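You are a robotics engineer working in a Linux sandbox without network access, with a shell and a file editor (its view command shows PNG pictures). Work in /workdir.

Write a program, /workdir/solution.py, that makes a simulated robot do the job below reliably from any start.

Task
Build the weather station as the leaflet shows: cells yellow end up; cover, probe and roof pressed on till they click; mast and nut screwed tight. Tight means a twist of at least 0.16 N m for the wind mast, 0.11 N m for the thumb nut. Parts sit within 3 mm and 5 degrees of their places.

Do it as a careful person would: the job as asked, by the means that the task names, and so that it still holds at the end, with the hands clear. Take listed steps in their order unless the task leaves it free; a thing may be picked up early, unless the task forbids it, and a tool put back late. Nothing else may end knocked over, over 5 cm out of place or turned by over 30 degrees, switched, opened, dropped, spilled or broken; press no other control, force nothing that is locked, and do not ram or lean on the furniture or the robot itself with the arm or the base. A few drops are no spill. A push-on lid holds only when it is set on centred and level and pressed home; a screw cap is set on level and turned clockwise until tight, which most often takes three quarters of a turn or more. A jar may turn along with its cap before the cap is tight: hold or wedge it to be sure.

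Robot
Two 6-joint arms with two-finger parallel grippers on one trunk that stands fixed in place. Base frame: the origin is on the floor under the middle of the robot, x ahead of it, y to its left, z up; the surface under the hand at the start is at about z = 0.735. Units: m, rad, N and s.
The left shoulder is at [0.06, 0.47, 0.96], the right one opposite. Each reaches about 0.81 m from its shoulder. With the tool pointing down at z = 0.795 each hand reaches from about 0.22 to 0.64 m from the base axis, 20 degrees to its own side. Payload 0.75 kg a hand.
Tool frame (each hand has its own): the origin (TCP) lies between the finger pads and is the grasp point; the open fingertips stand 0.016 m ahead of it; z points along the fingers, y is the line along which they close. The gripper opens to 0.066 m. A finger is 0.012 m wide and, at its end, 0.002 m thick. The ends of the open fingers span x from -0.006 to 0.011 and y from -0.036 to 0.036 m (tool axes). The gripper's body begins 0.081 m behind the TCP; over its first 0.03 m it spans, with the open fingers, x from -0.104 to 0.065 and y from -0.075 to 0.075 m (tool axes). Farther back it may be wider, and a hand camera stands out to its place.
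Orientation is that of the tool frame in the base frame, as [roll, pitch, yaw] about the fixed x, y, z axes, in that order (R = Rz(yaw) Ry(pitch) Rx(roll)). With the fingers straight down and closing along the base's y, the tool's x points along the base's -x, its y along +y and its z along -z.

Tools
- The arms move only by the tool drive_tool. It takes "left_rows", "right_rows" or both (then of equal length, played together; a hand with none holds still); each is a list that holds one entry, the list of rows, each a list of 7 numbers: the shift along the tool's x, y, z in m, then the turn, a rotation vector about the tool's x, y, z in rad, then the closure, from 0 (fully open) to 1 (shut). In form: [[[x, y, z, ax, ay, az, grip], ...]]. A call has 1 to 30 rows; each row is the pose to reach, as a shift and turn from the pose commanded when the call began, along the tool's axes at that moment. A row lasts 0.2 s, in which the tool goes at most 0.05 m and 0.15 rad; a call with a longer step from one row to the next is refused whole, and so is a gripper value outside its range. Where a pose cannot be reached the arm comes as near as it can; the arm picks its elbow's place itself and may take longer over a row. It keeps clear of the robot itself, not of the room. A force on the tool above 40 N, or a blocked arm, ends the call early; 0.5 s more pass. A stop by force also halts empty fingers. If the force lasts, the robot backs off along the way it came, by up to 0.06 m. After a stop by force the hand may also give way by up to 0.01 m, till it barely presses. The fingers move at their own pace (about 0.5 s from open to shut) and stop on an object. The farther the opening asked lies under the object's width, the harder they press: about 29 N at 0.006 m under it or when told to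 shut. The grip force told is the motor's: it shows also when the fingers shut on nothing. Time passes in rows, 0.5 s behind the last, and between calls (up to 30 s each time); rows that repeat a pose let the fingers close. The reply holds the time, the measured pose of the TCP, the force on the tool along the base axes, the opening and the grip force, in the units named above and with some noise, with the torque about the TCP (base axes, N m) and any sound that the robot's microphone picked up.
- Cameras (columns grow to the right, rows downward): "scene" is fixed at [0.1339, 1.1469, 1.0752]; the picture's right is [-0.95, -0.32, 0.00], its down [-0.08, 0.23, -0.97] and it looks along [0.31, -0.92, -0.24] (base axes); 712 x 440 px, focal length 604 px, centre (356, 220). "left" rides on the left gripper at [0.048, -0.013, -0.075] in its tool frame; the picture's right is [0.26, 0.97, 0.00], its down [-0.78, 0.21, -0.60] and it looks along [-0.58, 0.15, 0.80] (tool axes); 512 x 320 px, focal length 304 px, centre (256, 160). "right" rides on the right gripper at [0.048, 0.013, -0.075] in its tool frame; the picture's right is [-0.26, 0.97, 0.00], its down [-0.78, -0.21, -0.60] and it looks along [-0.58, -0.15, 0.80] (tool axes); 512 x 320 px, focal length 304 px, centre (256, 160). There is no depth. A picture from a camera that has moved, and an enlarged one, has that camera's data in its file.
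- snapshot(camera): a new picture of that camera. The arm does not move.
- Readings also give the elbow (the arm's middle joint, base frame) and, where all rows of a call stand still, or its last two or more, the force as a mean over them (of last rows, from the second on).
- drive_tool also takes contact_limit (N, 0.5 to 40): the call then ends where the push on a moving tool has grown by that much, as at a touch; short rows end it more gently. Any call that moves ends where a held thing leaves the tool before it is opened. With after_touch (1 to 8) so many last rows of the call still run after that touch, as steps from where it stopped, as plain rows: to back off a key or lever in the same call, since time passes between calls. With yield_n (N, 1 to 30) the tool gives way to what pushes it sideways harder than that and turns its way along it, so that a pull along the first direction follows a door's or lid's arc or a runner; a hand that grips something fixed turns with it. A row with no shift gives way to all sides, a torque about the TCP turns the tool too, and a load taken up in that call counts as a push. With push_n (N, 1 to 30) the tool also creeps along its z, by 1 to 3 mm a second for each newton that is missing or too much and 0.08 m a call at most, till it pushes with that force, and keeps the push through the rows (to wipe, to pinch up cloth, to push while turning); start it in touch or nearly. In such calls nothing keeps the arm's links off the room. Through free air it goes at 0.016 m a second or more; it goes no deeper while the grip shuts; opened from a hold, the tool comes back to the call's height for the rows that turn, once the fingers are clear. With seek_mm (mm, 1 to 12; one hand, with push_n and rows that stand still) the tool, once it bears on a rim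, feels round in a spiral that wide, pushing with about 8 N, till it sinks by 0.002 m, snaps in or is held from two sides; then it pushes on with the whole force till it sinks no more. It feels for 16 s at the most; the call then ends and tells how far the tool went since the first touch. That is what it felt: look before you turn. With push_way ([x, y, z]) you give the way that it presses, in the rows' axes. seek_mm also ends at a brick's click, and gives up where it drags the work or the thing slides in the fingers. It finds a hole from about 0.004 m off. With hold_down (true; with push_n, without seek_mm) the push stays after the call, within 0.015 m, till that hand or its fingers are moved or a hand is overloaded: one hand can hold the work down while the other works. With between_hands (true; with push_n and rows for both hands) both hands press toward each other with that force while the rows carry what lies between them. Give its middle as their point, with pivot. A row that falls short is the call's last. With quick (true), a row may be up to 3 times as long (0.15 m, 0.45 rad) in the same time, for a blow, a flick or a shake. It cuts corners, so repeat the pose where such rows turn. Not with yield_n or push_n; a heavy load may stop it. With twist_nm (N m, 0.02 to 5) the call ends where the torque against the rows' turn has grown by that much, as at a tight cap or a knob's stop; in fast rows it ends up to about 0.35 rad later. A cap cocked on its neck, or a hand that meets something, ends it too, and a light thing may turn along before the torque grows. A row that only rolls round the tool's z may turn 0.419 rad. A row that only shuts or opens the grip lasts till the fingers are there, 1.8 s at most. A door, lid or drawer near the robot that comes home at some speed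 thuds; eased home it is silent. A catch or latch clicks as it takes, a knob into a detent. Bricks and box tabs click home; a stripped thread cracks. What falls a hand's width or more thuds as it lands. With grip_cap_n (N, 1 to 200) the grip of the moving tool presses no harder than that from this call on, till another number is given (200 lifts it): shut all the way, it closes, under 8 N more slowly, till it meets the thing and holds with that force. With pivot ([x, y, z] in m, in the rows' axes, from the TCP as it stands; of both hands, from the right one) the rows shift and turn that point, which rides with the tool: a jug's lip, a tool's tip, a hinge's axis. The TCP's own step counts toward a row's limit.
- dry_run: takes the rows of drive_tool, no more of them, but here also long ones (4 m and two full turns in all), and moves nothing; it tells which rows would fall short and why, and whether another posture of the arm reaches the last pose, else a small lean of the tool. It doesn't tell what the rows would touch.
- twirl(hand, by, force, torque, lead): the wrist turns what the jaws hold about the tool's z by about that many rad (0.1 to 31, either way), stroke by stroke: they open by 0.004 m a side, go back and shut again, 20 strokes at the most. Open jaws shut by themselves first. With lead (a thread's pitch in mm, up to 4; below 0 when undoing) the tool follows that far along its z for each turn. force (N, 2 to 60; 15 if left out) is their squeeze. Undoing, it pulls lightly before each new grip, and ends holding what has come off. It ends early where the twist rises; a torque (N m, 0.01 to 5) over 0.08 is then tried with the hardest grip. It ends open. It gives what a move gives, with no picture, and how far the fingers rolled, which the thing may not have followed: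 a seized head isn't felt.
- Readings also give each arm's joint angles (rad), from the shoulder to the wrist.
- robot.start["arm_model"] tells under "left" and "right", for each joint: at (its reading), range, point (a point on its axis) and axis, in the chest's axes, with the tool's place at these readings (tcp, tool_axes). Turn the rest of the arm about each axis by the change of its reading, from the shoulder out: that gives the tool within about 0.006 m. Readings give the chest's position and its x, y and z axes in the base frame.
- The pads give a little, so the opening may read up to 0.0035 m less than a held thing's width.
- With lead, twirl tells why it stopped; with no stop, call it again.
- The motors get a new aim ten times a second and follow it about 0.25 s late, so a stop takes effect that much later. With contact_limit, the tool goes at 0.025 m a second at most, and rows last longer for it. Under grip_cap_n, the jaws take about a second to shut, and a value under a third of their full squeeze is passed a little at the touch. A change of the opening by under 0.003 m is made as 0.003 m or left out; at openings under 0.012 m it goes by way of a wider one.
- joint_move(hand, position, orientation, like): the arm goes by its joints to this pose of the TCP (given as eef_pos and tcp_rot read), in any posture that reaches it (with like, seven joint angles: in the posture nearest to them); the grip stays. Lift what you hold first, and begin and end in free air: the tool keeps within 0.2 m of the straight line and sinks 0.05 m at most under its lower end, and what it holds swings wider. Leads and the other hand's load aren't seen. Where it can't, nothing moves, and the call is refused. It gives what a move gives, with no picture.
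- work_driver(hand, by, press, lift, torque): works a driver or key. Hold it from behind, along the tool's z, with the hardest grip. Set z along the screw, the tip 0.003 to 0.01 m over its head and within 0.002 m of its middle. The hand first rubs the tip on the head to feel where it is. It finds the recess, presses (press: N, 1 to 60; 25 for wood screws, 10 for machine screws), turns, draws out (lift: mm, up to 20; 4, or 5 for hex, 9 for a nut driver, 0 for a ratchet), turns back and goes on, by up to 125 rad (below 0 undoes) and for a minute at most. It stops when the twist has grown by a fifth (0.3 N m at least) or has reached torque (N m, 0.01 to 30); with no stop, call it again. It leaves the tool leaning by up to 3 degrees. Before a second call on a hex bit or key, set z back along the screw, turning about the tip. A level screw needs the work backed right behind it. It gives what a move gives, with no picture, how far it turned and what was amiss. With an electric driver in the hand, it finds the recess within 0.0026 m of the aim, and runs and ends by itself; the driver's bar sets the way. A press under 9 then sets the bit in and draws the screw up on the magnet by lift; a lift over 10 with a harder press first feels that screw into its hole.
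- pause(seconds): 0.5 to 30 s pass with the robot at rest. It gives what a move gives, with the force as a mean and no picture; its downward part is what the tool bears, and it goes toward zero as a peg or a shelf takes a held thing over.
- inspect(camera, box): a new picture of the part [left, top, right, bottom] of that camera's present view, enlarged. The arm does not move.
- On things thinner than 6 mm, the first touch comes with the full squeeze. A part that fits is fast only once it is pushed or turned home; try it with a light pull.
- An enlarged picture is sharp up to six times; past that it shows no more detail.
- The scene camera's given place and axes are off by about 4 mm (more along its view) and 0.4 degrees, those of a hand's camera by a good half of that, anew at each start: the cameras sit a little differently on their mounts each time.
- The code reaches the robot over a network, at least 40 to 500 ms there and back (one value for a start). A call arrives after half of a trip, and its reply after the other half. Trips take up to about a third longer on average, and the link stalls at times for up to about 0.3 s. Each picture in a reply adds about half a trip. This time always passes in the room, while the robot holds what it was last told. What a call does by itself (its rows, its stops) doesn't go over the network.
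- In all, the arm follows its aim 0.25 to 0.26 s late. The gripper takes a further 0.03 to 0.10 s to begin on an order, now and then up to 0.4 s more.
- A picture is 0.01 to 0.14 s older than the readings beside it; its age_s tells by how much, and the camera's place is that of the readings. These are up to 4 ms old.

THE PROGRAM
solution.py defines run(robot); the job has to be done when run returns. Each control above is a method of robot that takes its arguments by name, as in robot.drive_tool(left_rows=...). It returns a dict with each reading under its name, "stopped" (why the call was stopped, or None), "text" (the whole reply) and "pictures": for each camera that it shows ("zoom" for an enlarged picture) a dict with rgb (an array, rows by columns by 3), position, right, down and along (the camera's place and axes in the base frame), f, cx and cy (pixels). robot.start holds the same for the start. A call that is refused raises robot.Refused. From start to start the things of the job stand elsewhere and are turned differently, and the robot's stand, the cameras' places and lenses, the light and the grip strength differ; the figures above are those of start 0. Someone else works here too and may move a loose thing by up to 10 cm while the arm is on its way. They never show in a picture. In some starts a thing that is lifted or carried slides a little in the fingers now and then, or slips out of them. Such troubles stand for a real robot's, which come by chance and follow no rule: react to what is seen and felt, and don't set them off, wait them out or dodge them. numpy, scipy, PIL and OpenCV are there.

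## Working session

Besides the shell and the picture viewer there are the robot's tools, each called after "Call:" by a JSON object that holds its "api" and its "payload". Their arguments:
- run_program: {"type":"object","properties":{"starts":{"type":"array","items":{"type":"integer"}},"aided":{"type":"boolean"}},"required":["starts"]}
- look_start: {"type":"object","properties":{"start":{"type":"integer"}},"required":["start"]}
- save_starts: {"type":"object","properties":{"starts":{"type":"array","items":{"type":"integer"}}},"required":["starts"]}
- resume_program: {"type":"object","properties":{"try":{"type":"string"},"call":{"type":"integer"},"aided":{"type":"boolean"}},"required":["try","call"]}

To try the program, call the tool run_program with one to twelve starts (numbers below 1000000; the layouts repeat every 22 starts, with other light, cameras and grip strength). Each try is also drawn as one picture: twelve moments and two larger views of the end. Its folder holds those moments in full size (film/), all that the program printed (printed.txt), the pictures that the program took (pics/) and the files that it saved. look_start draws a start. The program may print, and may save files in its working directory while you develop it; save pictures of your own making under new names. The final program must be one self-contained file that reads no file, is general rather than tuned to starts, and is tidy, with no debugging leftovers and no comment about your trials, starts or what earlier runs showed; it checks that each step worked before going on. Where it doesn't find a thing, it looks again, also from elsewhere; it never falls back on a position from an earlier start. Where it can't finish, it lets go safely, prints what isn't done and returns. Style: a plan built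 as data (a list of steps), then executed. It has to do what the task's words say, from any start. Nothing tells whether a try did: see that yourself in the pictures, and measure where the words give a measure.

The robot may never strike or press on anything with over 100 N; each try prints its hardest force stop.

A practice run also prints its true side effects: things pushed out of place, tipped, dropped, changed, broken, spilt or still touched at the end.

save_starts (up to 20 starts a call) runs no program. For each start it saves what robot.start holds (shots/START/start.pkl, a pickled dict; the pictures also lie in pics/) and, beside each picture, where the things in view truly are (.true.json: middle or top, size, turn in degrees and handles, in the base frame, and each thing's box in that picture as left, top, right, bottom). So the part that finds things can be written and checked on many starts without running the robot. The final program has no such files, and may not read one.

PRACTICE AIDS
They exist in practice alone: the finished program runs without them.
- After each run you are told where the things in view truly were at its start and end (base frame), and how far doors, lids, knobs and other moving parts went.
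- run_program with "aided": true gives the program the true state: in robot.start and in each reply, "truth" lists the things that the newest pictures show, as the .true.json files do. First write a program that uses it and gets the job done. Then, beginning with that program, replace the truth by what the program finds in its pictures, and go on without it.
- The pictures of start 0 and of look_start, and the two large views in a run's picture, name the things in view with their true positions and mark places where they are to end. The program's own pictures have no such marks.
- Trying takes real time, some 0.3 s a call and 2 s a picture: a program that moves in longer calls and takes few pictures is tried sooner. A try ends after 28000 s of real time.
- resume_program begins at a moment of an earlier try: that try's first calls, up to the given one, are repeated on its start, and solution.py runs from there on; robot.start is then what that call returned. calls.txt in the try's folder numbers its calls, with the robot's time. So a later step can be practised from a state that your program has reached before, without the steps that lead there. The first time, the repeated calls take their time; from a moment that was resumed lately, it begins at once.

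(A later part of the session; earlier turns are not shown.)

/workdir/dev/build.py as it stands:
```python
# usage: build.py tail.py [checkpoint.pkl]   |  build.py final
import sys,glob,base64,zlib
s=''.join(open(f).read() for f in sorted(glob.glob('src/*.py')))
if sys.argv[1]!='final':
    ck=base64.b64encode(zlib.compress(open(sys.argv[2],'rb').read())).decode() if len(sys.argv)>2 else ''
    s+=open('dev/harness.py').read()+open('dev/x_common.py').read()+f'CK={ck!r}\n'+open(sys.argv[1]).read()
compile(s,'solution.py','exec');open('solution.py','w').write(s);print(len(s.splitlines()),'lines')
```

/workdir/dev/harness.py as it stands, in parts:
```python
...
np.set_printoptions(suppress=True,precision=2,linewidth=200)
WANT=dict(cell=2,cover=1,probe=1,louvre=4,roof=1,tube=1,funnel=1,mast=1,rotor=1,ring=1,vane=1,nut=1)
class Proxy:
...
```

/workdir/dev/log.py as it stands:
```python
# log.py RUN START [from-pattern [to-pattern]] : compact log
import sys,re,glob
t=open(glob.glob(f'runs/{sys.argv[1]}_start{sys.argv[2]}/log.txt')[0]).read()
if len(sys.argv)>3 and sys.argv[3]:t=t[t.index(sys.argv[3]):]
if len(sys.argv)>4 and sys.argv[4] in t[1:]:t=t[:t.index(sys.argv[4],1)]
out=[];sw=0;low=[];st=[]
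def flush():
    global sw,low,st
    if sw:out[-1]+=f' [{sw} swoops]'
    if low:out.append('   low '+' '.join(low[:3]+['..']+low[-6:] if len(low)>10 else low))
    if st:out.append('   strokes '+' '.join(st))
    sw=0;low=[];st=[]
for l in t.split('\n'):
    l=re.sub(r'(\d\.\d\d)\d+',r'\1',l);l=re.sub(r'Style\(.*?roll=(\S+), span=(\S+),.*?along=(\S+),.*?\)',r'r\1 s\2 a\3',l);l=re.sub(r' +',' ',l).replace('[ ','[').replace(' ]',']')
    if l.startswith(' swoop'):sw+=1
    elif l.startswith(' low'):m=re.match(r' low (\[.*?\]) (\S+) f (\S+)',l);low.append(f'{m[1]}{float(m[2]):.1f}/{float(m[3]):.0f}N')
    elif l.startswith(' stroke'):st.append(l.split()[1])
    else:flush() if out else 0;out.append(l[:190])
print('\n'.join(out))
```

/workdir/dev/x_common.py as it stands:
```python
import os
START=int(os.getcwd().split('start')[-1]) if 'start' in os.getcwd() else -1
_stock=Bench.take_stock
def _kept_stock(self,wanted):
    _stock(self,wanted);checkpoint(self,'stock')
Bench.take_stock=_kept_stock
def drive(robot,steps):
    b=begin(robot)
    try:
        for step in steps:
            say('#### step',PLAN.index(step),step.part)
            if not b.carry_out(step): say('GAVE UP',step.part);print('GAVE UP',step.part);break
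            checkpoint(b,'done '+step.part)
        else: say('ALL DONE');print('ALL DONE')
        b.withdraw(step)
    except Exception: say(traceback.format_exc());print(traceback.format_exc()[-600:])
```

Call:
{"api": "run_program", "payload": {"starts": [7,16,2,4,5,9]}}

```text
start 7: the program ran to its end; ended at 123 s after 87 calls; force stops 0; side effects: none; picture: runs/031_start7/film.png
truly, at the start (base frame, m): penlight cell middle [0.451, 0.255, 0.769], turned 147.0 degrees; penlight cell middle [0.574, 0.383, 0.769], turned 103.0 degrees; shield louvre middle [0.432, 0.312, 0.75], turned 6.0 degrees; shield louvre middle [0.378, 0.412, 0.748], turned 115.0 degrees; shield louvre middle [0.438, 0.075, 0.75], turned -63.0 degrees; shield louvre middle [0.556, 0.294, 0.75], turned -152.0 degrees; rain tube middle [0.394, -0.178, 0.779], turned -122.0 degrees; rain funnel middle [0.494, -0.408, 0.751], turned 12.0 degrees; cup rotor middle [0.692, -0.405, 0.752], turned -114.0 degrees; spacer ring middle [0.444, -0.247, 0.748], turned 144.0 degrees; wind vane middle [0.645, -0.126, 0.764], turned -90.0 degrees; cell cover middle [0.574, 0.488, 0.757], turned -176.0 degrees; temperature probe middle [0.63, 0.265, 0.786], turned -90.0 degrees; shield roof middle [0.659, 0.458, 0.753], turned 135.0 degrees; wind mast middle [0.54, -0.175, 0.834], turned -90.0 degrees; thumb nut middle [0.57, -0.224, 0.752], turned 141.0 degrees
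truly, at the end (base frame, m): penlight cell middle [0.451, 0.255, 0.769], turned 147.0 degrees; penlight cell middle [0.574, 0.383, 0.769], turned 103.0 degrees; shield louvre middle [0.432, 0.312, 0.75], turned 6.0 degrees; shield louvre middle [0.378, 0.412, 0.748], turned 115.0 degrees; shield louvre middle [0.438, 0.075, 0.75], turned -63.0 degrees; shield louvre middle [0.556, 0.294, 0.75], turned -152.0 degrees; rain tube middle [0.394, -0.178, 0.779], turned -122.0 degrees; rain funnel middle [0.494, -0.408, 0.751], turned 12.0 degrees; cup rotor middle [0.692, -0.405, 0.752], turned -114.0 degrees; spacer ring middle [0.444, -0.247, 0.748], turned 144.0 degrees; wind vane middle [0.645, -0.126, 0.764], turned -90.0 degrees; cell cover middle [0.574, 0.488, 0.757], turned -176.0 degrees; temperature probe middle [0.63, 0.265, 0.786], turned -90.0 degrees; shield roof middle [0.659, 0.458, 0.753], turned 135.0 degrees; wind mast middle [0.54, -0.175, 0.834], turned -90.0 degrees; thumb nut middle [0.57, -0.224, 0.752], turned 141.0 degrees
k')
    ~~~~~~^^^^^^^^^^^^^
  File "solution.py", line 1726, in take_stock
    missing = wanted - collections.Counter(thing.kind for thing in self.loose)
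              ~~~~~~~^~~~~~~~~~~~~~~~~~~~~~~~~~~~~~~~~~~~~~~~~~~~~~~~~~~~~~~~~
TypeError: unsupported operand type(s) for -: 'dict' and 'Counter'

start 16: the program ran to its end; ended at 146 s after 87 calls; force stops 0; side effects: none; picture: runs/031_start16/film.png
truly, at the start (base frame, m): penlight cell middle [0.529, 0.261, 0.769], turned 137.0 degrees; penlight cell middle [0.538, 0.357, 0.769], turned 121.0 degrees; shield louvre middle [0.626, 0.334, 0.75], turned -175.0 degrees; shield louvre middle [0.478, 0.336, 0.75], turned -82.0 degrees; shield louvre middle [0.498, -0.007, 0.75], turned 18.0 degrees; shield louvre middle [0.629, 0.235, 0.75], turned -175.0 degrees; rain tube middle [0.461, 0.096, 0.779], turned 95.0 degrees; rain funnel middle [0.456, -0.115, 0.76], turned -63.0 degrees; cup rotor middle [0.745, -0.42, 0.759], turned -56.0 degrees; spacer ring middle [0.507, -0.334, 0.748], turned 69.0 degrees; wind vane middle [0.695, -0.176, 0.764], turned -90.0 degrees; cell cover middle [0.738, 0.453, 0.754], turned 72.0 degrees; temperature probe middle [0.68, 0.215, 0.786], turned -90.0 degrees; shield roof middle [0.627, 0.455, 0.749], turned 12.0 degrees; wind mast middle [0.59, -0.225, 0.834], turned -90.0 degrees; thumb nut middle [0.465, -0.407, 0.752], turned 135.0 degrees
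truly, at the end (base frame, m): penlight cell middle [0.529, 0.261, 0.769], turned 137.0 degrees; penlight cell middle [0.538, 0.357, 0.769], turned 121.0 degrees; shield louvre middle [0.626, 0.334, 0.75], turned -175.0 degrees; shield louvre middle [0.478, 0.336, 0.75], turned -82.0 degrees; shield louvre middle [0.498, -0.007, 0.75], turned 18.0 degrees; shield louvre middle [0.629, 0.235, 0.75], turned -175.0 degrees; rain tube middle [0.461, 0.096, 0.779], turned 95.0 degrees; rain funnel middle [0.456, -0.115, 0.76], turned -63.0 degrees; cup rotor middle [0.745, -0.42, 0.759], turned -56.0 degrees; spacer ring middle [0.507, -0.334, 0.748], turned 69.0 degrees; wind vane middle [0.695, -0.176, 0.764], turned -90.0 degrees; cell cover middle [0.738, 0.453, 0.754], turned 72.0 degrees; temperature probe middle [0.68, 0.215, 0.786], turned -90.0 degrees; wind mast middle [0.59, -0.225, 0.834], turned -90.0 degrees; thumb nut middle [0.465, -0.407, 0.752], turned 135.0 degrees; weather station base middle [0.59, 0.0, 0.774], turned -90.0 degrees
k')
    ~~~~~~^^^^^^^^^^^^^
  File "solution.py", line 1726, in take_stock
    missing = wanted - collections.Counter(thing.kind for thing in self.loose)
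              ~~~~~~~^~~~~~~~~~~~~~~~~~~~~~~~~~~~~~~~~~~~~~~~~~~~~~~~~~~~~~~~~
TypeError: unsupported operand type(s) for -: 'dict' and 'Counter'

start 2: the program ran to its end; ended at 139 s after 87 calls; force stops 0; side effects: none; picture: runs/031_start2/film.png
truly, at the start (base frame, m): penlight cell middle [0.688, 0.356, 0.769], turned -11.0 degrees; penlight cell middle [0.526, 0.564, 0.76], turned 20.0 degrees; shield louvre middle [0.436, 0.295, 0.75], turned -105.0 degrees; shield louvre middle [0.393, 0.416, 0.75], turned -166.0 degrees; shield louvre middle [0.435, 0.192, 0.75], turned -101.0 degrees; shield louvre middle [0.395, 0.113, 0.75], turned -8.0 degrees; rain tube middle [0.413, 0.005, 0.779], turned -129.0 degrees; rain funnel middle [0.474, -0.16, 0.76], turned -101.0 degrees; cup rotor middle [0.649, -0.34, 0.752], turned 10.0 degrees; spacer ring middle [0.49, -0.365, 0.739], turned 108.0 degrees; wind vane middle [0.615, -0.229, 0.764], turned -10.0 degrees; cell cover middle [0.582, 0.314, 0.758], turned 98.0 degrees; temperature probe middle [0.63, 0.315, 0.786], turned -90.0 degrees; shield roof middle [0.665, 0.54, 0.751], turned -112.0 degrees; wind mast middle [0.54, -0.125, 0.834], turned -90.0 degrees; thumb nut middle [0.51, -0.29, 0.752], turned 70.0 degrees
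truly, at the end (base frame, m): penlight cell middle [0.688, 0.356, 0.769], turned -11.0 degrees; penlight cell middle [0.526, 0.564, 0.76], turned 20.0 degrees; shield louvre middle [0.436, 0.295, 0.75], turned -105.0 degrees; shield louvre middle [0.393, 0.416, 0.75], turned -166.0 degrees; shield louvre middle [0.435, 0.192, 0.75], turned -101.0 degrees; shield louvre middle [0.395, 0.113, 0.75], turned -8.0 degrees; rain tube middle [0.413, 0.005, 0.779], turned -129.0 degrees; rain funnel middle [0.474, -0.16, 0.76], turned -101.0 degrees; cup rotor middle [0.649, -0.34, 0.752], turned 10.0 degrees; spacer ring middle [0.49, -0.365, 0.739], turned 108.0 degrees; wind vane middle [0.615, -0.229, 0.764], turned -10.0 degrees; cell cover middle [0.582, 0.314, 0.758], turned 98.0 degrees; temperature probe middle [0.63, 0.315, 0.786], turned -90.0 degrees; shield roof middle [0.665, 0.54, 0.751], turned -112.0 degrees; wind mast middle [0.54, -0.125, 0.834], turned -90.0 degrees; thumb nut middle [0.51, -0.29, 0.752], turned 70.0 degrees
k')
    ~~~~~~^^^^^^^^^^^^^
  File "solution.py", line 1726, in take_stock
    missing = wanted - collections.Counter(thing.kind for thing in self.loose)
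              ~~~~~~~^~~~~~~~~~~~~~~~~~~~~~~~~~~~~~~~~~~~~~~~~~~~~~~~~~~~~~~~~
TypeError: unsupported operand type(s) for -: 'dict' and 'Counter'

start 4: the program ran to its end; ended at 126 s after 87 calls; force stops 0; side effects: none; picture: runs/031_start4/film.png
truly, at the start (base frame, m): penlight cell middle [0.485, 0.273, 0.769], turned 28.0 degrees; penlight cell middle [0.587, 0.407, 0.769], turned -37.0 degrees; shield louvre middle [0.547, 0.329, 0.75], turned -29.0 degrees; shield louvre middle [0.292, 0.334, 0.741], turned 93.0 degrees; shield louvre middle [0.696, 0.394, 0.749], turned 1.0 degrees; shield louvre middle [0.694, 0.512, 0.741], turned -90.0 degrees; rain tube middle [0.463, -0.415, 0.77], turned 144.0 degrees; rain funnel middle [0.439, 0.023, 0.76], turned -65.0 degrees; cup rotor middle [0.674, -0.363, 0.759], turned 34.0 degrees; spacer ring middle [0.476, -0.308, 0.748], turned -170.0 degrees; wind vane middle [0.641, 0.072, 0.764], turned 86.0 degrees; cell cover middle [0.53, 0.519, 0.749], turned -121.0 degrees; temperature probe middle [0.63, 0.265, 0.786], turned -90.0 degrees; shield roof middle [0.526, 0.417, 0.753], turned 148.0 degrees; wind mast middle [0.54, -0.175, 0.834], turned -90.0 degrees; thumb nut middle [0.548, -0.319, 0.752], turned -66.0 degrees
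truly, at the end (base frame, m): penlight cell middle [0.485, 0.273, 0.769], turned 28.0 degrees; penlight cell middle [0.587, 0.407, 0.769], turned -37.0 degrees; shield louvre middle [0.547, 0.329, 0.75], turned -29.0 degrees; shield louvre middle [0.292, 0.334, 0.741], turned 93.0 degrees; shield louvre middle [0.696, 0.394, 0.749], turned 1.0 degrees; shield louvre middle [0.694, 0.512, 0.741], turned -90.0 degrees; rain tube middle [0.463, -0.415, 0.77], turned 144.0 degrees; rain funnel middle [0.439, 0.023, 0.76], turned -65.0 degrees; cup rotor middle [0.674, -0.363, 0.759], turned 34.0 degrees; spacer ring middle [0.476, -0.308, 0.748], turned -170.0 degrees; wind vane middle [0.641, 0.072, 0.764], turned 86.0 degrees; cell cover middle [0.53, 0.519, 0.749], turned -121.0 degrees; temperature probe middle [0.63, 0.265, 0.786], turned -90.0 degrees; shield roof middle [0.526, 0.417, 0.753], turned 148.0 degrees; wind mast middle [0.54, -0.175, 0.834], turned -90.0 degrees; thumb nut middle [0.548, -0.319, 0.752], turned -66.0 degrees
k')
    ~~~~~~^^^^^^^^^^^^^
  File "solution.py", line 1726, in take_stock
    missing = wanted - collections.Counter(thing.kind for thing in self.loose)
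              ~~~~~~~^~~~~~~~~~~~~~~~~~~~~~~~~~~~~~~~~~~~~~~~~~~~~~~~~~~~~~~~~
TypeError: unsupported operand type(s) for -: 'dict' and 'Counter'

start 5: the program ran to its end; ended at 142 s after 87 calls; force stops 0; side effects: none; picture: runs/031_start5/film.png
truly, at the start (base frame, m): penlight cell middle [0.52, 0.297, 0.769], turned -45.0 degrees; penlight cell middle [0.61, 0.319, 0.769], turned -119.0 degrees; shield louvre middle [0.454, -0.026, 0.75], turned -3.0 degrees; shield louvre middle [0.323, 0.23, 0.741], turned -53.0 degrees; shield louvre middle [0.449, 0.204, 0.75], turned -173.0 degrees; shield louvre middle [0.423, 0.095, 0.75], turned -174.0 degrees; rain tube middle [0.449, -0.428, 0.779], turned 109.0 degrees; rain funnel middle [0.393, -0.151, 0.76], turned 64.0 degrees; cup rotor middle [0.543, -0.478, 0.759], turned 3.0 degrees; spacer ring middle [0.586, -0.273, 0.748], turned -60.0 degrees; wind vane middle [0.636, -0.065, 0.764], turned 81.0 degrees; cell cover middle [0.627, 0.377, 0.758], turned -27.0 degrees; temperature probe middle [0.63, 0.165, 0.786], turned -90.0 degrees; shield roof middle [0.54, 0.374, 0.753], turned -92.0 degrees; wind mast middle [0.54, -0.275, 0.834], turned -90.0 degrees; thumb nut middle [0.392, -0.258, 0.752], turned 130.0 degrees
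truly, at the end (base frame, m): penlight cell middle [0.52, 0.297, 0.769], turned -45.0 degrees; penlight cell middle [0.61, 0.319, 0.769], turned -119.0 degrees; shield louvre middle [0.454, -0.026, 0.75], turned -3.0 degrees; shield louvre middle [0.323, 0.23, 0.741], turned -53.0 degrees; shield louvre middle [0.449, 0.204, 0.75], turned -173.0 degrees; shield louvre middle [0.423, 0.095, 0.75], turned -174.0 degrees; rain tube middle [0.449, -0.428, 0.779], turned 109.0 degrees; rain funnel middle [0.393, -0.151, 0.76], turned 64.0 degrees; cup rotor middle [0.543, -0.478, 0.759], turned 3.0 degrees; spacer ring middle [0.586, -0.273, 0.748], turned -60.0 degrees; wind vane middle [0.636, -0.065, 0.764], turned 81.0 degrees; cell cover middle [0.627, 0.377, 0.758], turned -27.0 degrees; temperature probe middle [0.63, 0.165, 0.786], turned -90.0 degrees; shield roof middle [0.54, 0.374, 0.753], turned -92.0 degrees; wind mast middle [0.54, -0.275, 0.834], turned -90.0 degrees; thumb nut middle [0.392, -0.258, 0.752], turned 130.0 degrees
k')
    ~~~~~~^^^^^^^^^^^^^
  File "solution.py", line 1726, in take_stock
    missing = wanted - collections.Counter(thing.kind for thing in self.loose)
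              ~~~~~~~^~~~~~~~~~~~~~~~~~~~~~~~~~~~~~~~~~~~~~~~~~~~~~~~~~~~~~~~~
TypeError: unsupported operand type(s) for -: 'dict' and 'Counter'

start 9: the program ran to its end; ended at 136 s after 87 calls; force stops 0; side effects: none; picture: runs/031_start9/film.png
truly, at the start (base frame, m): penlight cell middle [0.594, 0.364, 0.769], turned -168.0 degrees; penlight cell middle [0.567, 0.556, 0.76], turned 43.0 degrees; shield louvre middle [0.401, 0.282, 0.75], turned 49.0 degrees; shield louvre middle [0.321, 0.447, 0.741], turned 107.0 degrees; shield louvre middle [0.626, 0.068, 0.75], turned -4.0 degrees; shield louvre middle [0.518, 0.402, 0.75], turned 46.0 degrees; rain tube middle [0.602, -0.362, 0.77], turned -51.0 degrees; rain funnel middle [0.632, -0.13, 0.76], turned 115.0 degrees; cup rotor middle [0.678, -0.239, 0.759], turned 80.0 degrees; wind vane middle [0.417, 0.067, 0.764], turned 124.0 degrees; cell cover middle [0.678, 0.52, 0.758], turned -120.0 degrees; temperature probe middle [0.63, 0.315, 0.786], turned -90.0 degrees; shield roof middle [0.463, 0.522, 0.753], turned -156.0 degrees; wind mast middle [0.54, -0.125, 0.834], turned -90.0 degrees; thumb nut middle [0.469, -0.21, 0.752], turned -122.0 degrees; weather station base middle [0.54, 0.1, 0.774], turned -90.0 degrees
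truly, at the end (base frame, m): penlight cell middle [0.594, 0.364, 0.769], turned -168.0 degrees; penlight cell middle [0.567, 0.556, 0.76], turned 43.0 degrees; shield louvre middle [0.401, 0.282, 0.75], turned 49.0 degrees; shield louvre middle [0.321, 0.447, 0.741], turned 107.0 degrees; shield louvre middle [0.626, 0.068, 0.75], turned -4.0 degrees; shield louvre middle [0.518, 0.402, 0.75], turned 46.0 degrees; rain tube middle [0.602, -0.362, 0.77], turned -51.0 degrees; rain funnel middle [0.632, -0.13, 0.76], turned 115.0 degrees; cup rotor middle [0.678, -0.239, 0.759], turned 80.0 degrees; spacer ring middle [0.459, -0.347, 0.739], turned 21.0 degrees; wind vane middle [0.417, 0.067, 0.764], turned 124.0 degrees; cell cover middle [0.678, 0.52, 0.758], turned -120.0 degrees; temperature probe middle [0.63, 0.315, 0.786], turned -90.0 degrees; shield roof middle [0.463, 0.522, 0.753], turned -156.0 degrees; wind mast middle [0.54, -0.125, 0.834], turned -90.0 degrees; thumb nut middle [0.469, -0.21, 0.752], turned -122.0 degrees
k')
    ~~~~~~^^^^^^^^^^^^^
  File "solution.py", line 1726, in take_stock
    missing = wanted - collections.Counter(thing.kind for thing in self.loose)
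              ~~~~~~~^~~~~~~~~~~~~~~~~~~~~~~~~~~~~~~~~~~~~~~~~~~~~~~~~~~~~~~~~
TypeError: unsupported operand type(s) for -: 'dict' and 'Counter'
```

```bash
cd /workdir && sed -i 's/^WANT=dict(/WANT=collections.Counter(/' dev/harness.py
python3 dev/build.py dev/t_twist.py; grep -h base runs/031_start*/log.txt | grep -v File | head
```

```text
2345 lines
base [0.47, 0.78]
base [0.45, 0.75]
base [0.45, 0.8]
base [0.49, 0.81]
base [0.45, 0.77]
base [0.45, 0.79]
```

Call:
{"api": "run_program", "payload": {"starts": [7,16,2,5]}}

```text
start 7: the program ran to its end; ended at 843 s after 342 calls; force stops 0; side effects: none; picture: runs/032_start7/film.png
truly, at the start (base frame, m): penlight cell middle [0.451, 0.255, 0.769], turned 147.0 degrees; penlight cell middle [0.574, 0.383, 0.769], turned 103.0 degrees; shield louvre middle [0.432, 0.312, 0.75], turned 6.0 degrees; shield louvre middle [0.378, 0.412, 0.748], turned 115.0 degrees; shield louvre middle [0.438, 0.075, 0.75], turned -63.0 degrees; shield louvre middle [0.556, 0.294, 0.75], turned -152.0 degrees; rain tube middle [0.394, -0.178, 0.779], turned -122.0 degrees; rain funnel middle [0.494, -0.408, 0.751], turned 12.0 degrees; cup rotor middle [0.692, -0.405, 0.752], turned -114.0 degrees; spacer ring middle [0.444, -0.247, 0.748], turned 144.0 degrees; wind vane middle [0.645, -0.126, 0.764], turned -90.0 degrees; cell cover middle [0.574, 0.488, 0.757], turned -176.0 degrees; temperature probe middle [0.63, 0.265, 0.786], turned -90.0 degrees; shield roof middle [0.659, 0.458, 0.753], turned 135.0 degrees; wind mast middle [0.54, -0.175, 0.834], turned -90.0 degrees; thumb nut middle [0.57, -0.224, 0.752], turned 141.0 degrees
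truly, at the end (base frame, m): penlight cell middle [0.451, 0.255, 0.769], turned 147.0 degrees; penlight cell middle [0.574, 0.383, 0.769], turned 103.0 degrees; shield louvre middle [0.432, 0.312, 0.75], turned 6.0 degrees; shield louvre middle [0.379, 0.412, 0.748], turned 115.0 degrees; shield louvre middle [0.438, 0.075, 0.75], turned -63.0 degrees; shield louvre middle [0.556, 0.294, 0.75], turned -151.0 degrees; rain tube middle [0.394, -0.178, 0.779], turned -122.0 degrees; rain funnel middle [0.494, -0.408, 0.751], turned 12.0 degrees; cup rotor middle [0.692, -0.405, 0.752], turned -114.0 degrees; spacer ring middle [0.444, -0.247, 0.748], turned 145.0 degrees; wind vane middle [0.645, -0.126, 0.764], turned -90.0 degrees; cell cover middle [0.574, 0.488, 0.756], turned -176.0 degrees; temperature probe middle [0.63, 0.265, 0.786], turned -90.0 degrees; shield roof middle [0.659, 0.458, 0.753], turned 135.0 degrees; wind mast middle [0.54, 0.014, 0.857], turned -108.0 degrees; thumb nut middle [0.54, 0.014, 0.947], turned 155.0 degrees

start 16: the program ran to its end; ended at 218 s after 102 calls; force stops 0; side effects: none; picture: runs/032_start16/film.png
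truly, at the start (base frame, m): penlight cell middle [0.529, 0.261, 0.769], turned 137.0 degrees; penlight cell middle [0.538, 0.357, 0.769], turned 121.0 degrees; shield louvre middle [0.626, 0.334, 0.75], turned -175.0 degrees; shield louvre middle [0.478, 0.336, 0.75], turned -82.0 degrees; shield louvre middle [0.498, -0.007, 0.75], turned 18.0 degrees; shield louvre middle [0.629, 0.235, 0.75], turned -175.0 degrees; rain tube middle [0.461, 0.096, 0.779], turned 95.0 degrees; rain funnel middle [0.456, -0.115, 0.76], turned -63.0 degrees; cup rotor middle [0.745, -0.42, 0.759], turned -56.0 degrees; spacer ring middle [0.507, -0.334, 0.748], turned 69.0 degrees; wind vane middle [0.695, -0.176, 0.764], turned -90.0 degrees; cell cover middle [0.738, 0.453, 0.754], turned 72.0 degrees; temperature probe middle [0.68, 0.215, 0.786], turned -90.0 degrees; shield roof middle [0.627, 0.455, 0.749], turned 12.0 degrees; wind mast middle [0.59, -0.225, 0.834], turned -90.0 degrees; thumb nut middle [0.465, -0.407, 0.752], turned 135.0 degrees
truly, at the end (base frame, m): penlight cell middle [0.529, 0.261, 0.769], turned 137.0 degrees; shield louvre middle [0.626, 0.334, 0.75], turned -175.0 degrees; shield louvre middle [0.478, 0.336, 0.75], turned -81.0 degrees; shield louvre middle [0.498, -0.007, 0.75], turned 18.0 degrees; shield louvre middle [0.629, 0.235, 0.75], turned -175.0 degrees; rain tube middle [0.461, 0.096, 0.779], turned 95.0 degrees; rain funnel middle [0.456, -0.115, 0.76], turned -62.0 degrees; cup rotor middle [0.745, -0.42, 0.759], turned -56.0 degrees; spacer ring middle [0.507, -0.334, 0.748], turned 69.0 degrees; wind vane middle [0.695, -0.176, 0.764], turned -90.0 degrees; cell cover middle [0.738, 0.453, 0.754], turned 72.0 degrees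; temperature probe middle [0.68, 0.215, 0.786], turned -90.0 degrees; shield roof middle [0.627, 0.455, 0.749], turned 12.0 degrees; wind mast middle [0.481, -0.295, 0.754], turned -45.0 degrees; thumb nut middle [0.465, -0.407, 0.752], turned 136.0 degrees; weather station base middle [0.59, 0.0, 0.774], turned -90.0 degrees
^^^^^^^^^^^^^^^^^^^^^^^^^^^^^^^^^^^^^^^^
  File "solution.py", line 1138, in follow
    raise Trouble(f"the {self.name} arm was stopped: {stopped}")
<run_path>.Trouble: the right arm was stopped: stopped in row 6 (right hand): the held thing left the tool; the commanded pose is now the measured one

start 2: the program ran to its end; ended at 836 s after 341 calls; force stops 0; side effects: none; picture: runs/032_start2/film.png
truly, at the start (base frame, m): penlight cell middle [0.688, 0.356, 0.769], turned -11.0 degrees; penlight cell middle [0.526, 0.564, 0.76], turned 20.0 degrees; shield louvre middle [0.436, 0.295, 0.75], turned -105.0 degrees; shield louvre middle [0.393, 0.416, 0.75], turned -166.0 degrees; shield louvre middle [0.435, 0.192, 0.75], turned -101.0 degrees; shield louvre middle [0.395, 0.113, 0.75], turned -8.0 degrees; rain tube middle [0.413, 0.005, 0.779], turned -129.0 degrees; rain funnel middle [0.474, -0.16, 0.76], turned -101.0 degrees; cup rotor middle [0.649, -0.34, 0.752], turned 10.0 degrees; spacer ring middle [0.49, -0.365, 0.739], turned 108.0 degrees; wind vane middle [0.615, -0.229, 0.764], turned -10.0 degrees; cell cover middle [0.582, 0.314, 0.758], turned 98.0 degrees; temperature probe middle [0.63, 0.315, 0.786], turned -90.0 degrees; shield roof middle [0.665, 0.54, 0.751], turned -112.0 degrees; wind mast middle [0.54, -0.125, 0.834], turned -90.0 degrees; thumb nut middle [0.51, -0.29, 0.752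], turned 70.0 degrees
truly, at the end (base frame, m): penlight cell middle [0.688, 0.356, 0.769], turned -11.0 degrees; penlight cell middle [0.526, 0.564, 0.76], turned 20.0 degrees; shield louvre middle [0.518, 0.329, 0.75], turned -107.0 degrees; shield louvre middle [0.393, 0.416, 0.75], turned -166.0 degrees; shield louvre middle [0.435, 0.192, 0.75], turned -101.0 degrees; shield louvre middle [0.395, 0.113, 0.75], turned -8.0 degrees; rain tube middle [0.413, 0.005, 0.779], turned -129.0 degrees; rain funnel middle [0.474, -0.16, 0.76], turned -101.0 degrees; cup rotor middle [0.649, -0.34, 0.752], turned 10.0 degrees; spacer ring middle [0.49, -0.365, 0.739], turned 108.0 degrees; wind vane middle [0.615, -0.229, 0.764], turned -10.0 degrees; cell cover middle [0.582, 0.314, 0.758], turned 98.0 degrees; temperature probe middle [0.63, 0.315, 0.786], turned -90.0 degrees; shield roof middle [0.665, 0.541, 0.751], turned -111.0 degrees; wind mast middle [0.528, 0.065, 0.859], turned -96.0 degrees; thumb nut middle [0.528, 0.065, 0.95], turned 80.0 degrees

start 5: the program ran to its end; ended at 876 s after 330 calls; force stops 0; side effects: none; picture: runs/032_start5/film.png
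truly, at the start (base frame, m): penlight cell middle [0.52, 0.297, 0.769], turned -45.0 degrees; penlight cell middle [0.61, 0.319, 0.769], turned -119.0 degrees; shield louvre middle [0.454, -0.026, 0.75], turned -3.0 degrees; shield louvre middle [0.323, 0.23, 0.741], turned -53.0 degrees; shield louvre middle [0.449, 0.204, 0.75], turned -173.0 degrees; shield louvre middle [0.423, 0.095, 0.75], turned -174.0 degrees; rain tube middle [0.449, -0.428, 0.779], turned 109.0 degrees; rain funnel middle [0.393, -0.151, 0.76], turned 64.0 degrees; cup rotor middle [0.543, -0.478, 0.759], turned 3.0 degrees; spacer ring middle [0.586, -0.273, 0.748], turned -60.0 degrees; wind vane middle [0.636, -0.065, 0.764], turned 81.0 degrees; cell cover middle [0.627, 0.377, 0.758], turned -27.0 degrees; temperature probe middle [0.63, 0.165, 0.786], turned -90.0 degrees; shield roof middle [0.54, 0.374, 0.753], turned -92.0 degrees; wind mast middle [0.54, -0.275, 0.834], turned -90.0 degrees; thumb nut middle [0.392, -0.258, 0.752], turned 130.0 degrees
truly, at the end (base frame, m): penlight cell middle [0.52, 0.297, 0.769], turned -45.0 degrees; penlight cell middle [0.61, 0.319, 0.769], turned -119.0 degrees; shield louvre middle [0.454, -0.026, 0.75], turned -3.0 degrees; shield louvre middle [0.323, 0.23, 0.741], turned -53.0 degrees; shield louvre middle [0.449, 0.204, 0.75], turned -173.0 degrees; shield louvre middle [0.423, 0.095, 0.75], turned -174.0 degrees; rain tube middle [0.45, -0.428, 0.779], turned 109.0 degrees; rain funnel middle [0.393, -0.151, 0.76], turned 64.0 degrees; cup rotor middle [0.544, -0.478, 0.759], turned 3.0 degrees; spacer ring middle [0.587, -0.273, 0.748], turned -60.0 degrees; wind vane middle [0.636, -0.065, 0.764], turned 81.0 degrees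; cell cover middle [0.627, 0.377, 0.758], turned -27.0 degrees; temperature probe middle [0.63, 0.165, 0.786], turned -90.0 degrees; shield roof middle [0.54, 0.374, 0.753], turned -92.0 degrees; wind mast middle [0.54, -0.085, 0.858], turned 25.0 degrees; thumb nut middle [0.54, -0.085, 0.948], turned -5.0 degrees
```

```bash
cd /workdir && python3 dev/log.py 032 7 | cut -c1-200 | sed 's/the commanded pose is now the measured one//; s/{.twist_nm.: [0-9.]*}//' | grep -v "rebase hop" | head -120
```

```text
base [0.47, 0.78]
stock 16 {} [('cell', np.float64(0.45)), ('cell', np.float64(0.42))]
== checkpoint 87 stock real=170 cpu=30 sim=123
#### step mast
examine mast (0.98, 123) 0.80 [-0. -0. -0.1]mm [-0. 0.2 -3.5]deg [537.1 -168.8 834.7] 0.06
hold right 35.00 r0 s18 aNone 0.40 direct
pre (0.97, 45) 0.98 [-0.4 -0. 0.]mm [-0.1 -0. -0.]deg [2 swoops]
shut 16.70 18 [-1.2 -0.3 0.3]mm [-0.2 0.1 0.3]deg
 track (0.75, 199) base [0.1 -0.7 -0.2]mm [-0.1 -0. -0.1]deg host [0.1 -0.7 -0.2]mm [-0.1 -0. -0.1]deg
measure (0.86, 103) 0.63 (0.77, 201) [102, 96.72, 94.86] in hand [-0.6 -0.2 -0.5]mm [0. 0.5 0.4]deg open False [4 swoops]
aligned True [0.2 0.1 11.2]
   low [-0.2 -0.5]8.7/0N [0.1 -0.3]8.0/0N [0.1 -0.3]8.0/0N [0. 0.1]5.8/1N [0. 0.1]5.8/1N
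lowered True False [0. 0.1 5.8]
 track (0.89, 122) base [0.1 0.2 0.1]mm [0. 0. 0.1]deg host [0.1 0.2 0.1]mm [0. 0. 0.1]deg
check mast 0.75 [0.75 0.66 0.66] [-0.7 0.4 1.] 0.08
== checkpoint 127 on mast real=327 cpu=34 sim=254
wind mast left 40.00 57.00 -57.00 0.00
pre (0.97, 45) 0.98 [-0.1 0.3 -0.2]mm [0.1 -0.1 -0.]deg [4 swoops]
 idle False a=56 off [-0.2 -2.2 -3.2] Mz -0.17 F [-24. 1. 1.] w 30.0
 idle False a=-57 off [0.8 1.3 -1.6] Mz 0.14 F [-24. -1. 1.] w 30.0
 idle False a=57 off [-0.7 -0.6 -4.1] Mz 0.19 F [-1. 0. 3.] w 30.0
 idle False a=-57 off [0.4 0.4 -0.5] Mz 0.24 F [-24. -0. 1.] w 30.0
 idle False a=57 off [0.2 -1.4 -1.5] Mz -0.14 F [-25. 1. 2.] w 30.0
 idle False a=-57 off [0.8 1.4 -0.3] Mz 0.19 F [-24. -0. 1.] w 30.0
 STROKE 0 0.06 a=-57 off [1.7 1.4 1.5] Mz 0.26 F [-21. -1. 0.] w 16.7 | back a=57 off [-0.1 -0.3 -0.3] Mz -0.
 STROKE 1 0.06 a=-57 off [3.2 2.8 0.4] Mz 0.29 F [-21. -1. -0.] w 16.7 | back a=57 off [-0.5 0.1 -0.8] Mz -0.
 STROKE 2 0.06 a=-57 off [2.9 1.8 0.5] Mz 0.27 F [-22. -1. -0.] w 16.7 | back a=57 off [1.1 -0.3 -0.5] Mz -0.
 STROKE 3 0.06 a=-57 off [3.3 1.5 2.6] Mz 0.22 F [-22. -1. 0.] w 16.5 | back a=57 off [-0.3 0.6 1.4] Mz -0.
 STROKE 4 0.06 a=-57 off [1.9 1.9 -0.6] Mz 0.29 F [-21. -3. -0.] w 16.5 | back a=57 off [0.5 -0.7 -2.3] Mz -0.
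 [166]  stopped in row 13 (left hand): the torque grew by the amount asked;  stopped in row 13 (left hand): the torque grew by the
 STROKE 5 0.06 STOP a=-3 off [0.1 -0.1 1.4] Mz -0.06 F [2. 0. 3.] w 16.7 | back a=57 off [0.8 -0.2 1.4] Mz -0.
 STROKE 6 0.06 a=-56 off [3.2 0.4 3.2] Mz 0.26 F [-22. -0. 1.] w 16.5 | back a=57 off [0.1 1. 2.] Mz -0.21 
 STROKE 7 0.06 a=-56 off [2.2 0.9 2.3] Mz 0.23 F [-21. -1. 1.] w 16.5 | back a=57 off [-0.3 -0.7 1.3] Mz -0.
 track (0.88, 128) base [-0.6 -0.1 0.1]mm [0. 0. -0.1]deg host [-0.6 -0.1 0.1]mm [0. 0. -0.1]deg
check mast 0.73 [0.73 0.65 0.42] [-0.1 -0.1 1.4] 0.10
wind mast collar left 51.00 18.00 -18.00 0.00
pre (0.87, 43) 0.71 [0. -0.2 1.2]mm [-0.2 -0. -0.]deg [4 swoops]
 idle False a=18 off [1.5 0. -0.3] Mz -0.32 F [-21. 2. 5.] w 39.5
 idle False a=-18 off [1. 2.3 1.2] Mz 0.22 F [11. -1. -10.] w 39.5
 idle False a=18 off [0.9 0.4 -0.6] Mz -0.29 F [-21. 1. 4.] w 39.5
 idle False a=-18 off [-0.1 0.8 0.6] Mz 0.33 F [15. -2. -11.] w 39.5
 idle False a=18 off [0. -0.7 0.2] Mz -0.32 F [-21. 1. 5.] w 39.5
 idle False a=-18 off [-0. -0.1 -0.4] Mz 0.30 F [15. -1. -10.] w 39.5
 STROKE 0 0.12 a=-18 off [0.6 0.2 0.3] Mz 0.42 F [12. -1. -7.] w 26.4 | back a=18 off [-0.1 -0.7 -0.8] Mz -0.
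 STROKE 1 0.12 a=-18 off [1.2 0.5 1.1] Mz 0.29 F [14. -1. -10.] w 26.6 | back a=18 off [0.4 0.3 -0.1] Mz -0.
 STROKE 2 0.12 a=-18 off [0.8 0.2 1.1] Mz 0.29 F [14. -2. -9.] w 26.4 | back a=18 off [0.3 -0.2 -0.3] Mz -0.
 STROKE 3 0.12 a=-18 off [0.7 0.3 1.5] Mz 0.35 F [12. -2. -8.] w 26.4 | back a=18 off [-0.2 0.3 0.5] Mz -0.
 STROKE 4 0.12 a=-18 off [0.7 0.2 0.8] Mz 0.19 F [14. -1. -11.] w 26.6 | back a=18 off [0.3 -0.4 -0.3] Mz -0.
 STROKE 5 0.12 a=-18 off [0.7 0.2 0.6] Mz 0.25 F [18. -2. -12.] w 26.4 | back a=18 off [0.1 0.3 -0.5] Mz -0.
 STROKE 6 0.12 a=-18 off [0.5 0.1 1.6] Mz 0.25 F [11. -2. -10.] w 26.4 | back a=18 off [0.1 -0.4 0.3] Mz -0.
 STROKE 7 0.12 a=-18 off [-0. 0.1 1.7] Mz 0.36 F [13. -1. -8.] w 26.4 | back a=18 off [-1. -0.2 0.3] Mz -0.
 track (0.92, 121) base [0.2 -0.4 -0.1]mm [0. -0. 0.]deg host [0.2 -0.4 -0.1]mm [0. -0. 0.]deg
check mast 0.78 [0.78 0.73 0.32] [-0.4 -0.3 1.4] 0.24
#### step nut
examine nut (0.90, 159) 0.85 [-0.1 -0.5 0.1]mm [-0.6 0.4 2.8]deg [567.6 -217.7 752.9] 0.01
hold right 44.00 r0 s26 aNone 0.66 direct
pre (0.74, 66) 0.69 [-0.1 -0.1 -0.1]mm [0. -0. -0.]deg [2 swoops]
shut 24.70 26 [0.1 0.2 0.5]mm [0.2 0. -0.3]deg
 track (0.90, 49) base [-0.3 0.6 0.6]mm [-0. 0. -0.]deg host [-0.3 0.6 0.9]mm [-0.1 -0. -0.]deg
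measure (0.89, 167) 0.75 (1.0, 55) [153, 144.15, 142.29] in hand [-1.2 -0.4 1.3]mm [-0.3 -0.8 0.2]deg open False [4 swoops]
aligned True [-0.3 0.5 14.2]
   low [0.4 -0.3]12.4/0N [0.1 -0.1]10.4/0N [0.4 0.]7.8/0N [0.9 0.1]7.7/0N [0.8 0.2]7.5/1N
lowered True False [0.1 1.3 7.5]
 track (0.96, 24) base [-0.1 -0.1 0.]mm [0. 0. 0.]deg host [-0.7 0. -0.]mm [0. 0.2 0.]deg
check nut 0.75 [0.75 0.67 0.65] [0.7 0.1 7.2] 2.82
== checkpoint 288 on nut real=1020 cpu=42 sim=683
wind nut left 44.00 54.00 -54.00 7.20
pre (0.72, 64) 0.67 [0.2 -0.6 0.1]mm [0. 0. -0.]deg [2 swoops]
 idle False a=54 off [0.5 -2.5 -3.3] Mz -0.21 F [-23. 1. -1.] w 38.0
 idle False a=-54 off [1.3 2.2 -1.1] Mz 0.17 F [-23. 1. -3.] w 38.0
 idle False a=53 off [0.9 -1.3 -4.5] Mz -0.18 F [-19. 1. -2.] w 38.0
 idle False a=-54 off [0.3 0.4 -1.1] Mz 0.14 F [-20. 1. -2.] w 38.0
 idle False a=54 off [1.4 -0.9 -0.] Mz -0.21 F [-23. 0. -3.] w 38.0
 idle False a=-54 off [-0.2 0.9 -1.] Mz 0.23 F [-23. -1. -2.] w 38.0
 STROKE 0 0.06 a=-53 off [3.7 4.8 6.9] Mz 0.25 F [-19. -0. 1.] w 24.5 | back a=54 off [0.2 -1.2 3.2] Mz -0.
 STROKE 1 0.06 a=-53 off [3.1 2.7 5.3] Mz 0.23 F [-19. -0. 0.] w 24.5 | back a=54 off [1.2 0. 3.3] Mz -0.17 
 STROKE 2 0.06 a=-54 off [2.7 2.3 4.3] Mz 0.25 F [-20. -1. -0.] w 24.5 | back a=54 off [-0.1 0.6 1.9] Mz -0.
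 STROKE 3 0.06 a=-54 off [2.7 2.1 3.1] Mz 0.21 F [-20. -1. -1.] w 24.5 | back a=54 off [0.3 -0.2 -1.8] Mz -0.
 [320]  stopped in row 3 (left hand): the torque grew by the amount asked;  stopped in row 3 (left hand): the torque grew by the a
 STROKE 4 0.06 STOP a=51 off [-0.8 -1.7 1.9] Mz -0.07 F [-17. 0. -0.] w 24.5 | back a=54 off [-0.3 0.2 0.2] Mz -0.
 STROKE 5 0.06 a=-54 off [3.5 3.4 1.2] Mz 0.26 F [-20. -0. 0.] w 24.5 | back a=54 off [0.8 0.2 0.4] Mz 0.16 F
 STROKE 6 0.06 a=-53 off [4.1 5.3 4.1] Mz 0.28 F [-19. -1. -1.] w 24.5 | back a=54 off [-0.6 -1.7 -0.4] Mz -0.
 track (1.0, 24) base [0.6 -0.4 -0.]mm [0. 0. 0.]deg host [0.4 -0.2 -0.]mm [0.1 0.2 0.]deg
check nut 0.65 [0.65 0.57 0.57] [0.4 -0.6 6.2] 0.75
```

```bash
cd /workdir; ls; wc -l src/*.py
```

```text
dev
pics
runs
shots
solution.py
src
start0
t1.py
t2.py
   178 src/a_base.py
   174 src/b_shapes.py
   234 src/c_fit.py
   133 src/d_calib.py
   291 src/e_search.py
   256 src/f_arm.py
    96 src/g_room.py
   242 src/h_grasp.py
   191 src/i_bench.py
    39 src/j_plan.py
   381 src/k_build.py
  2215 total
```

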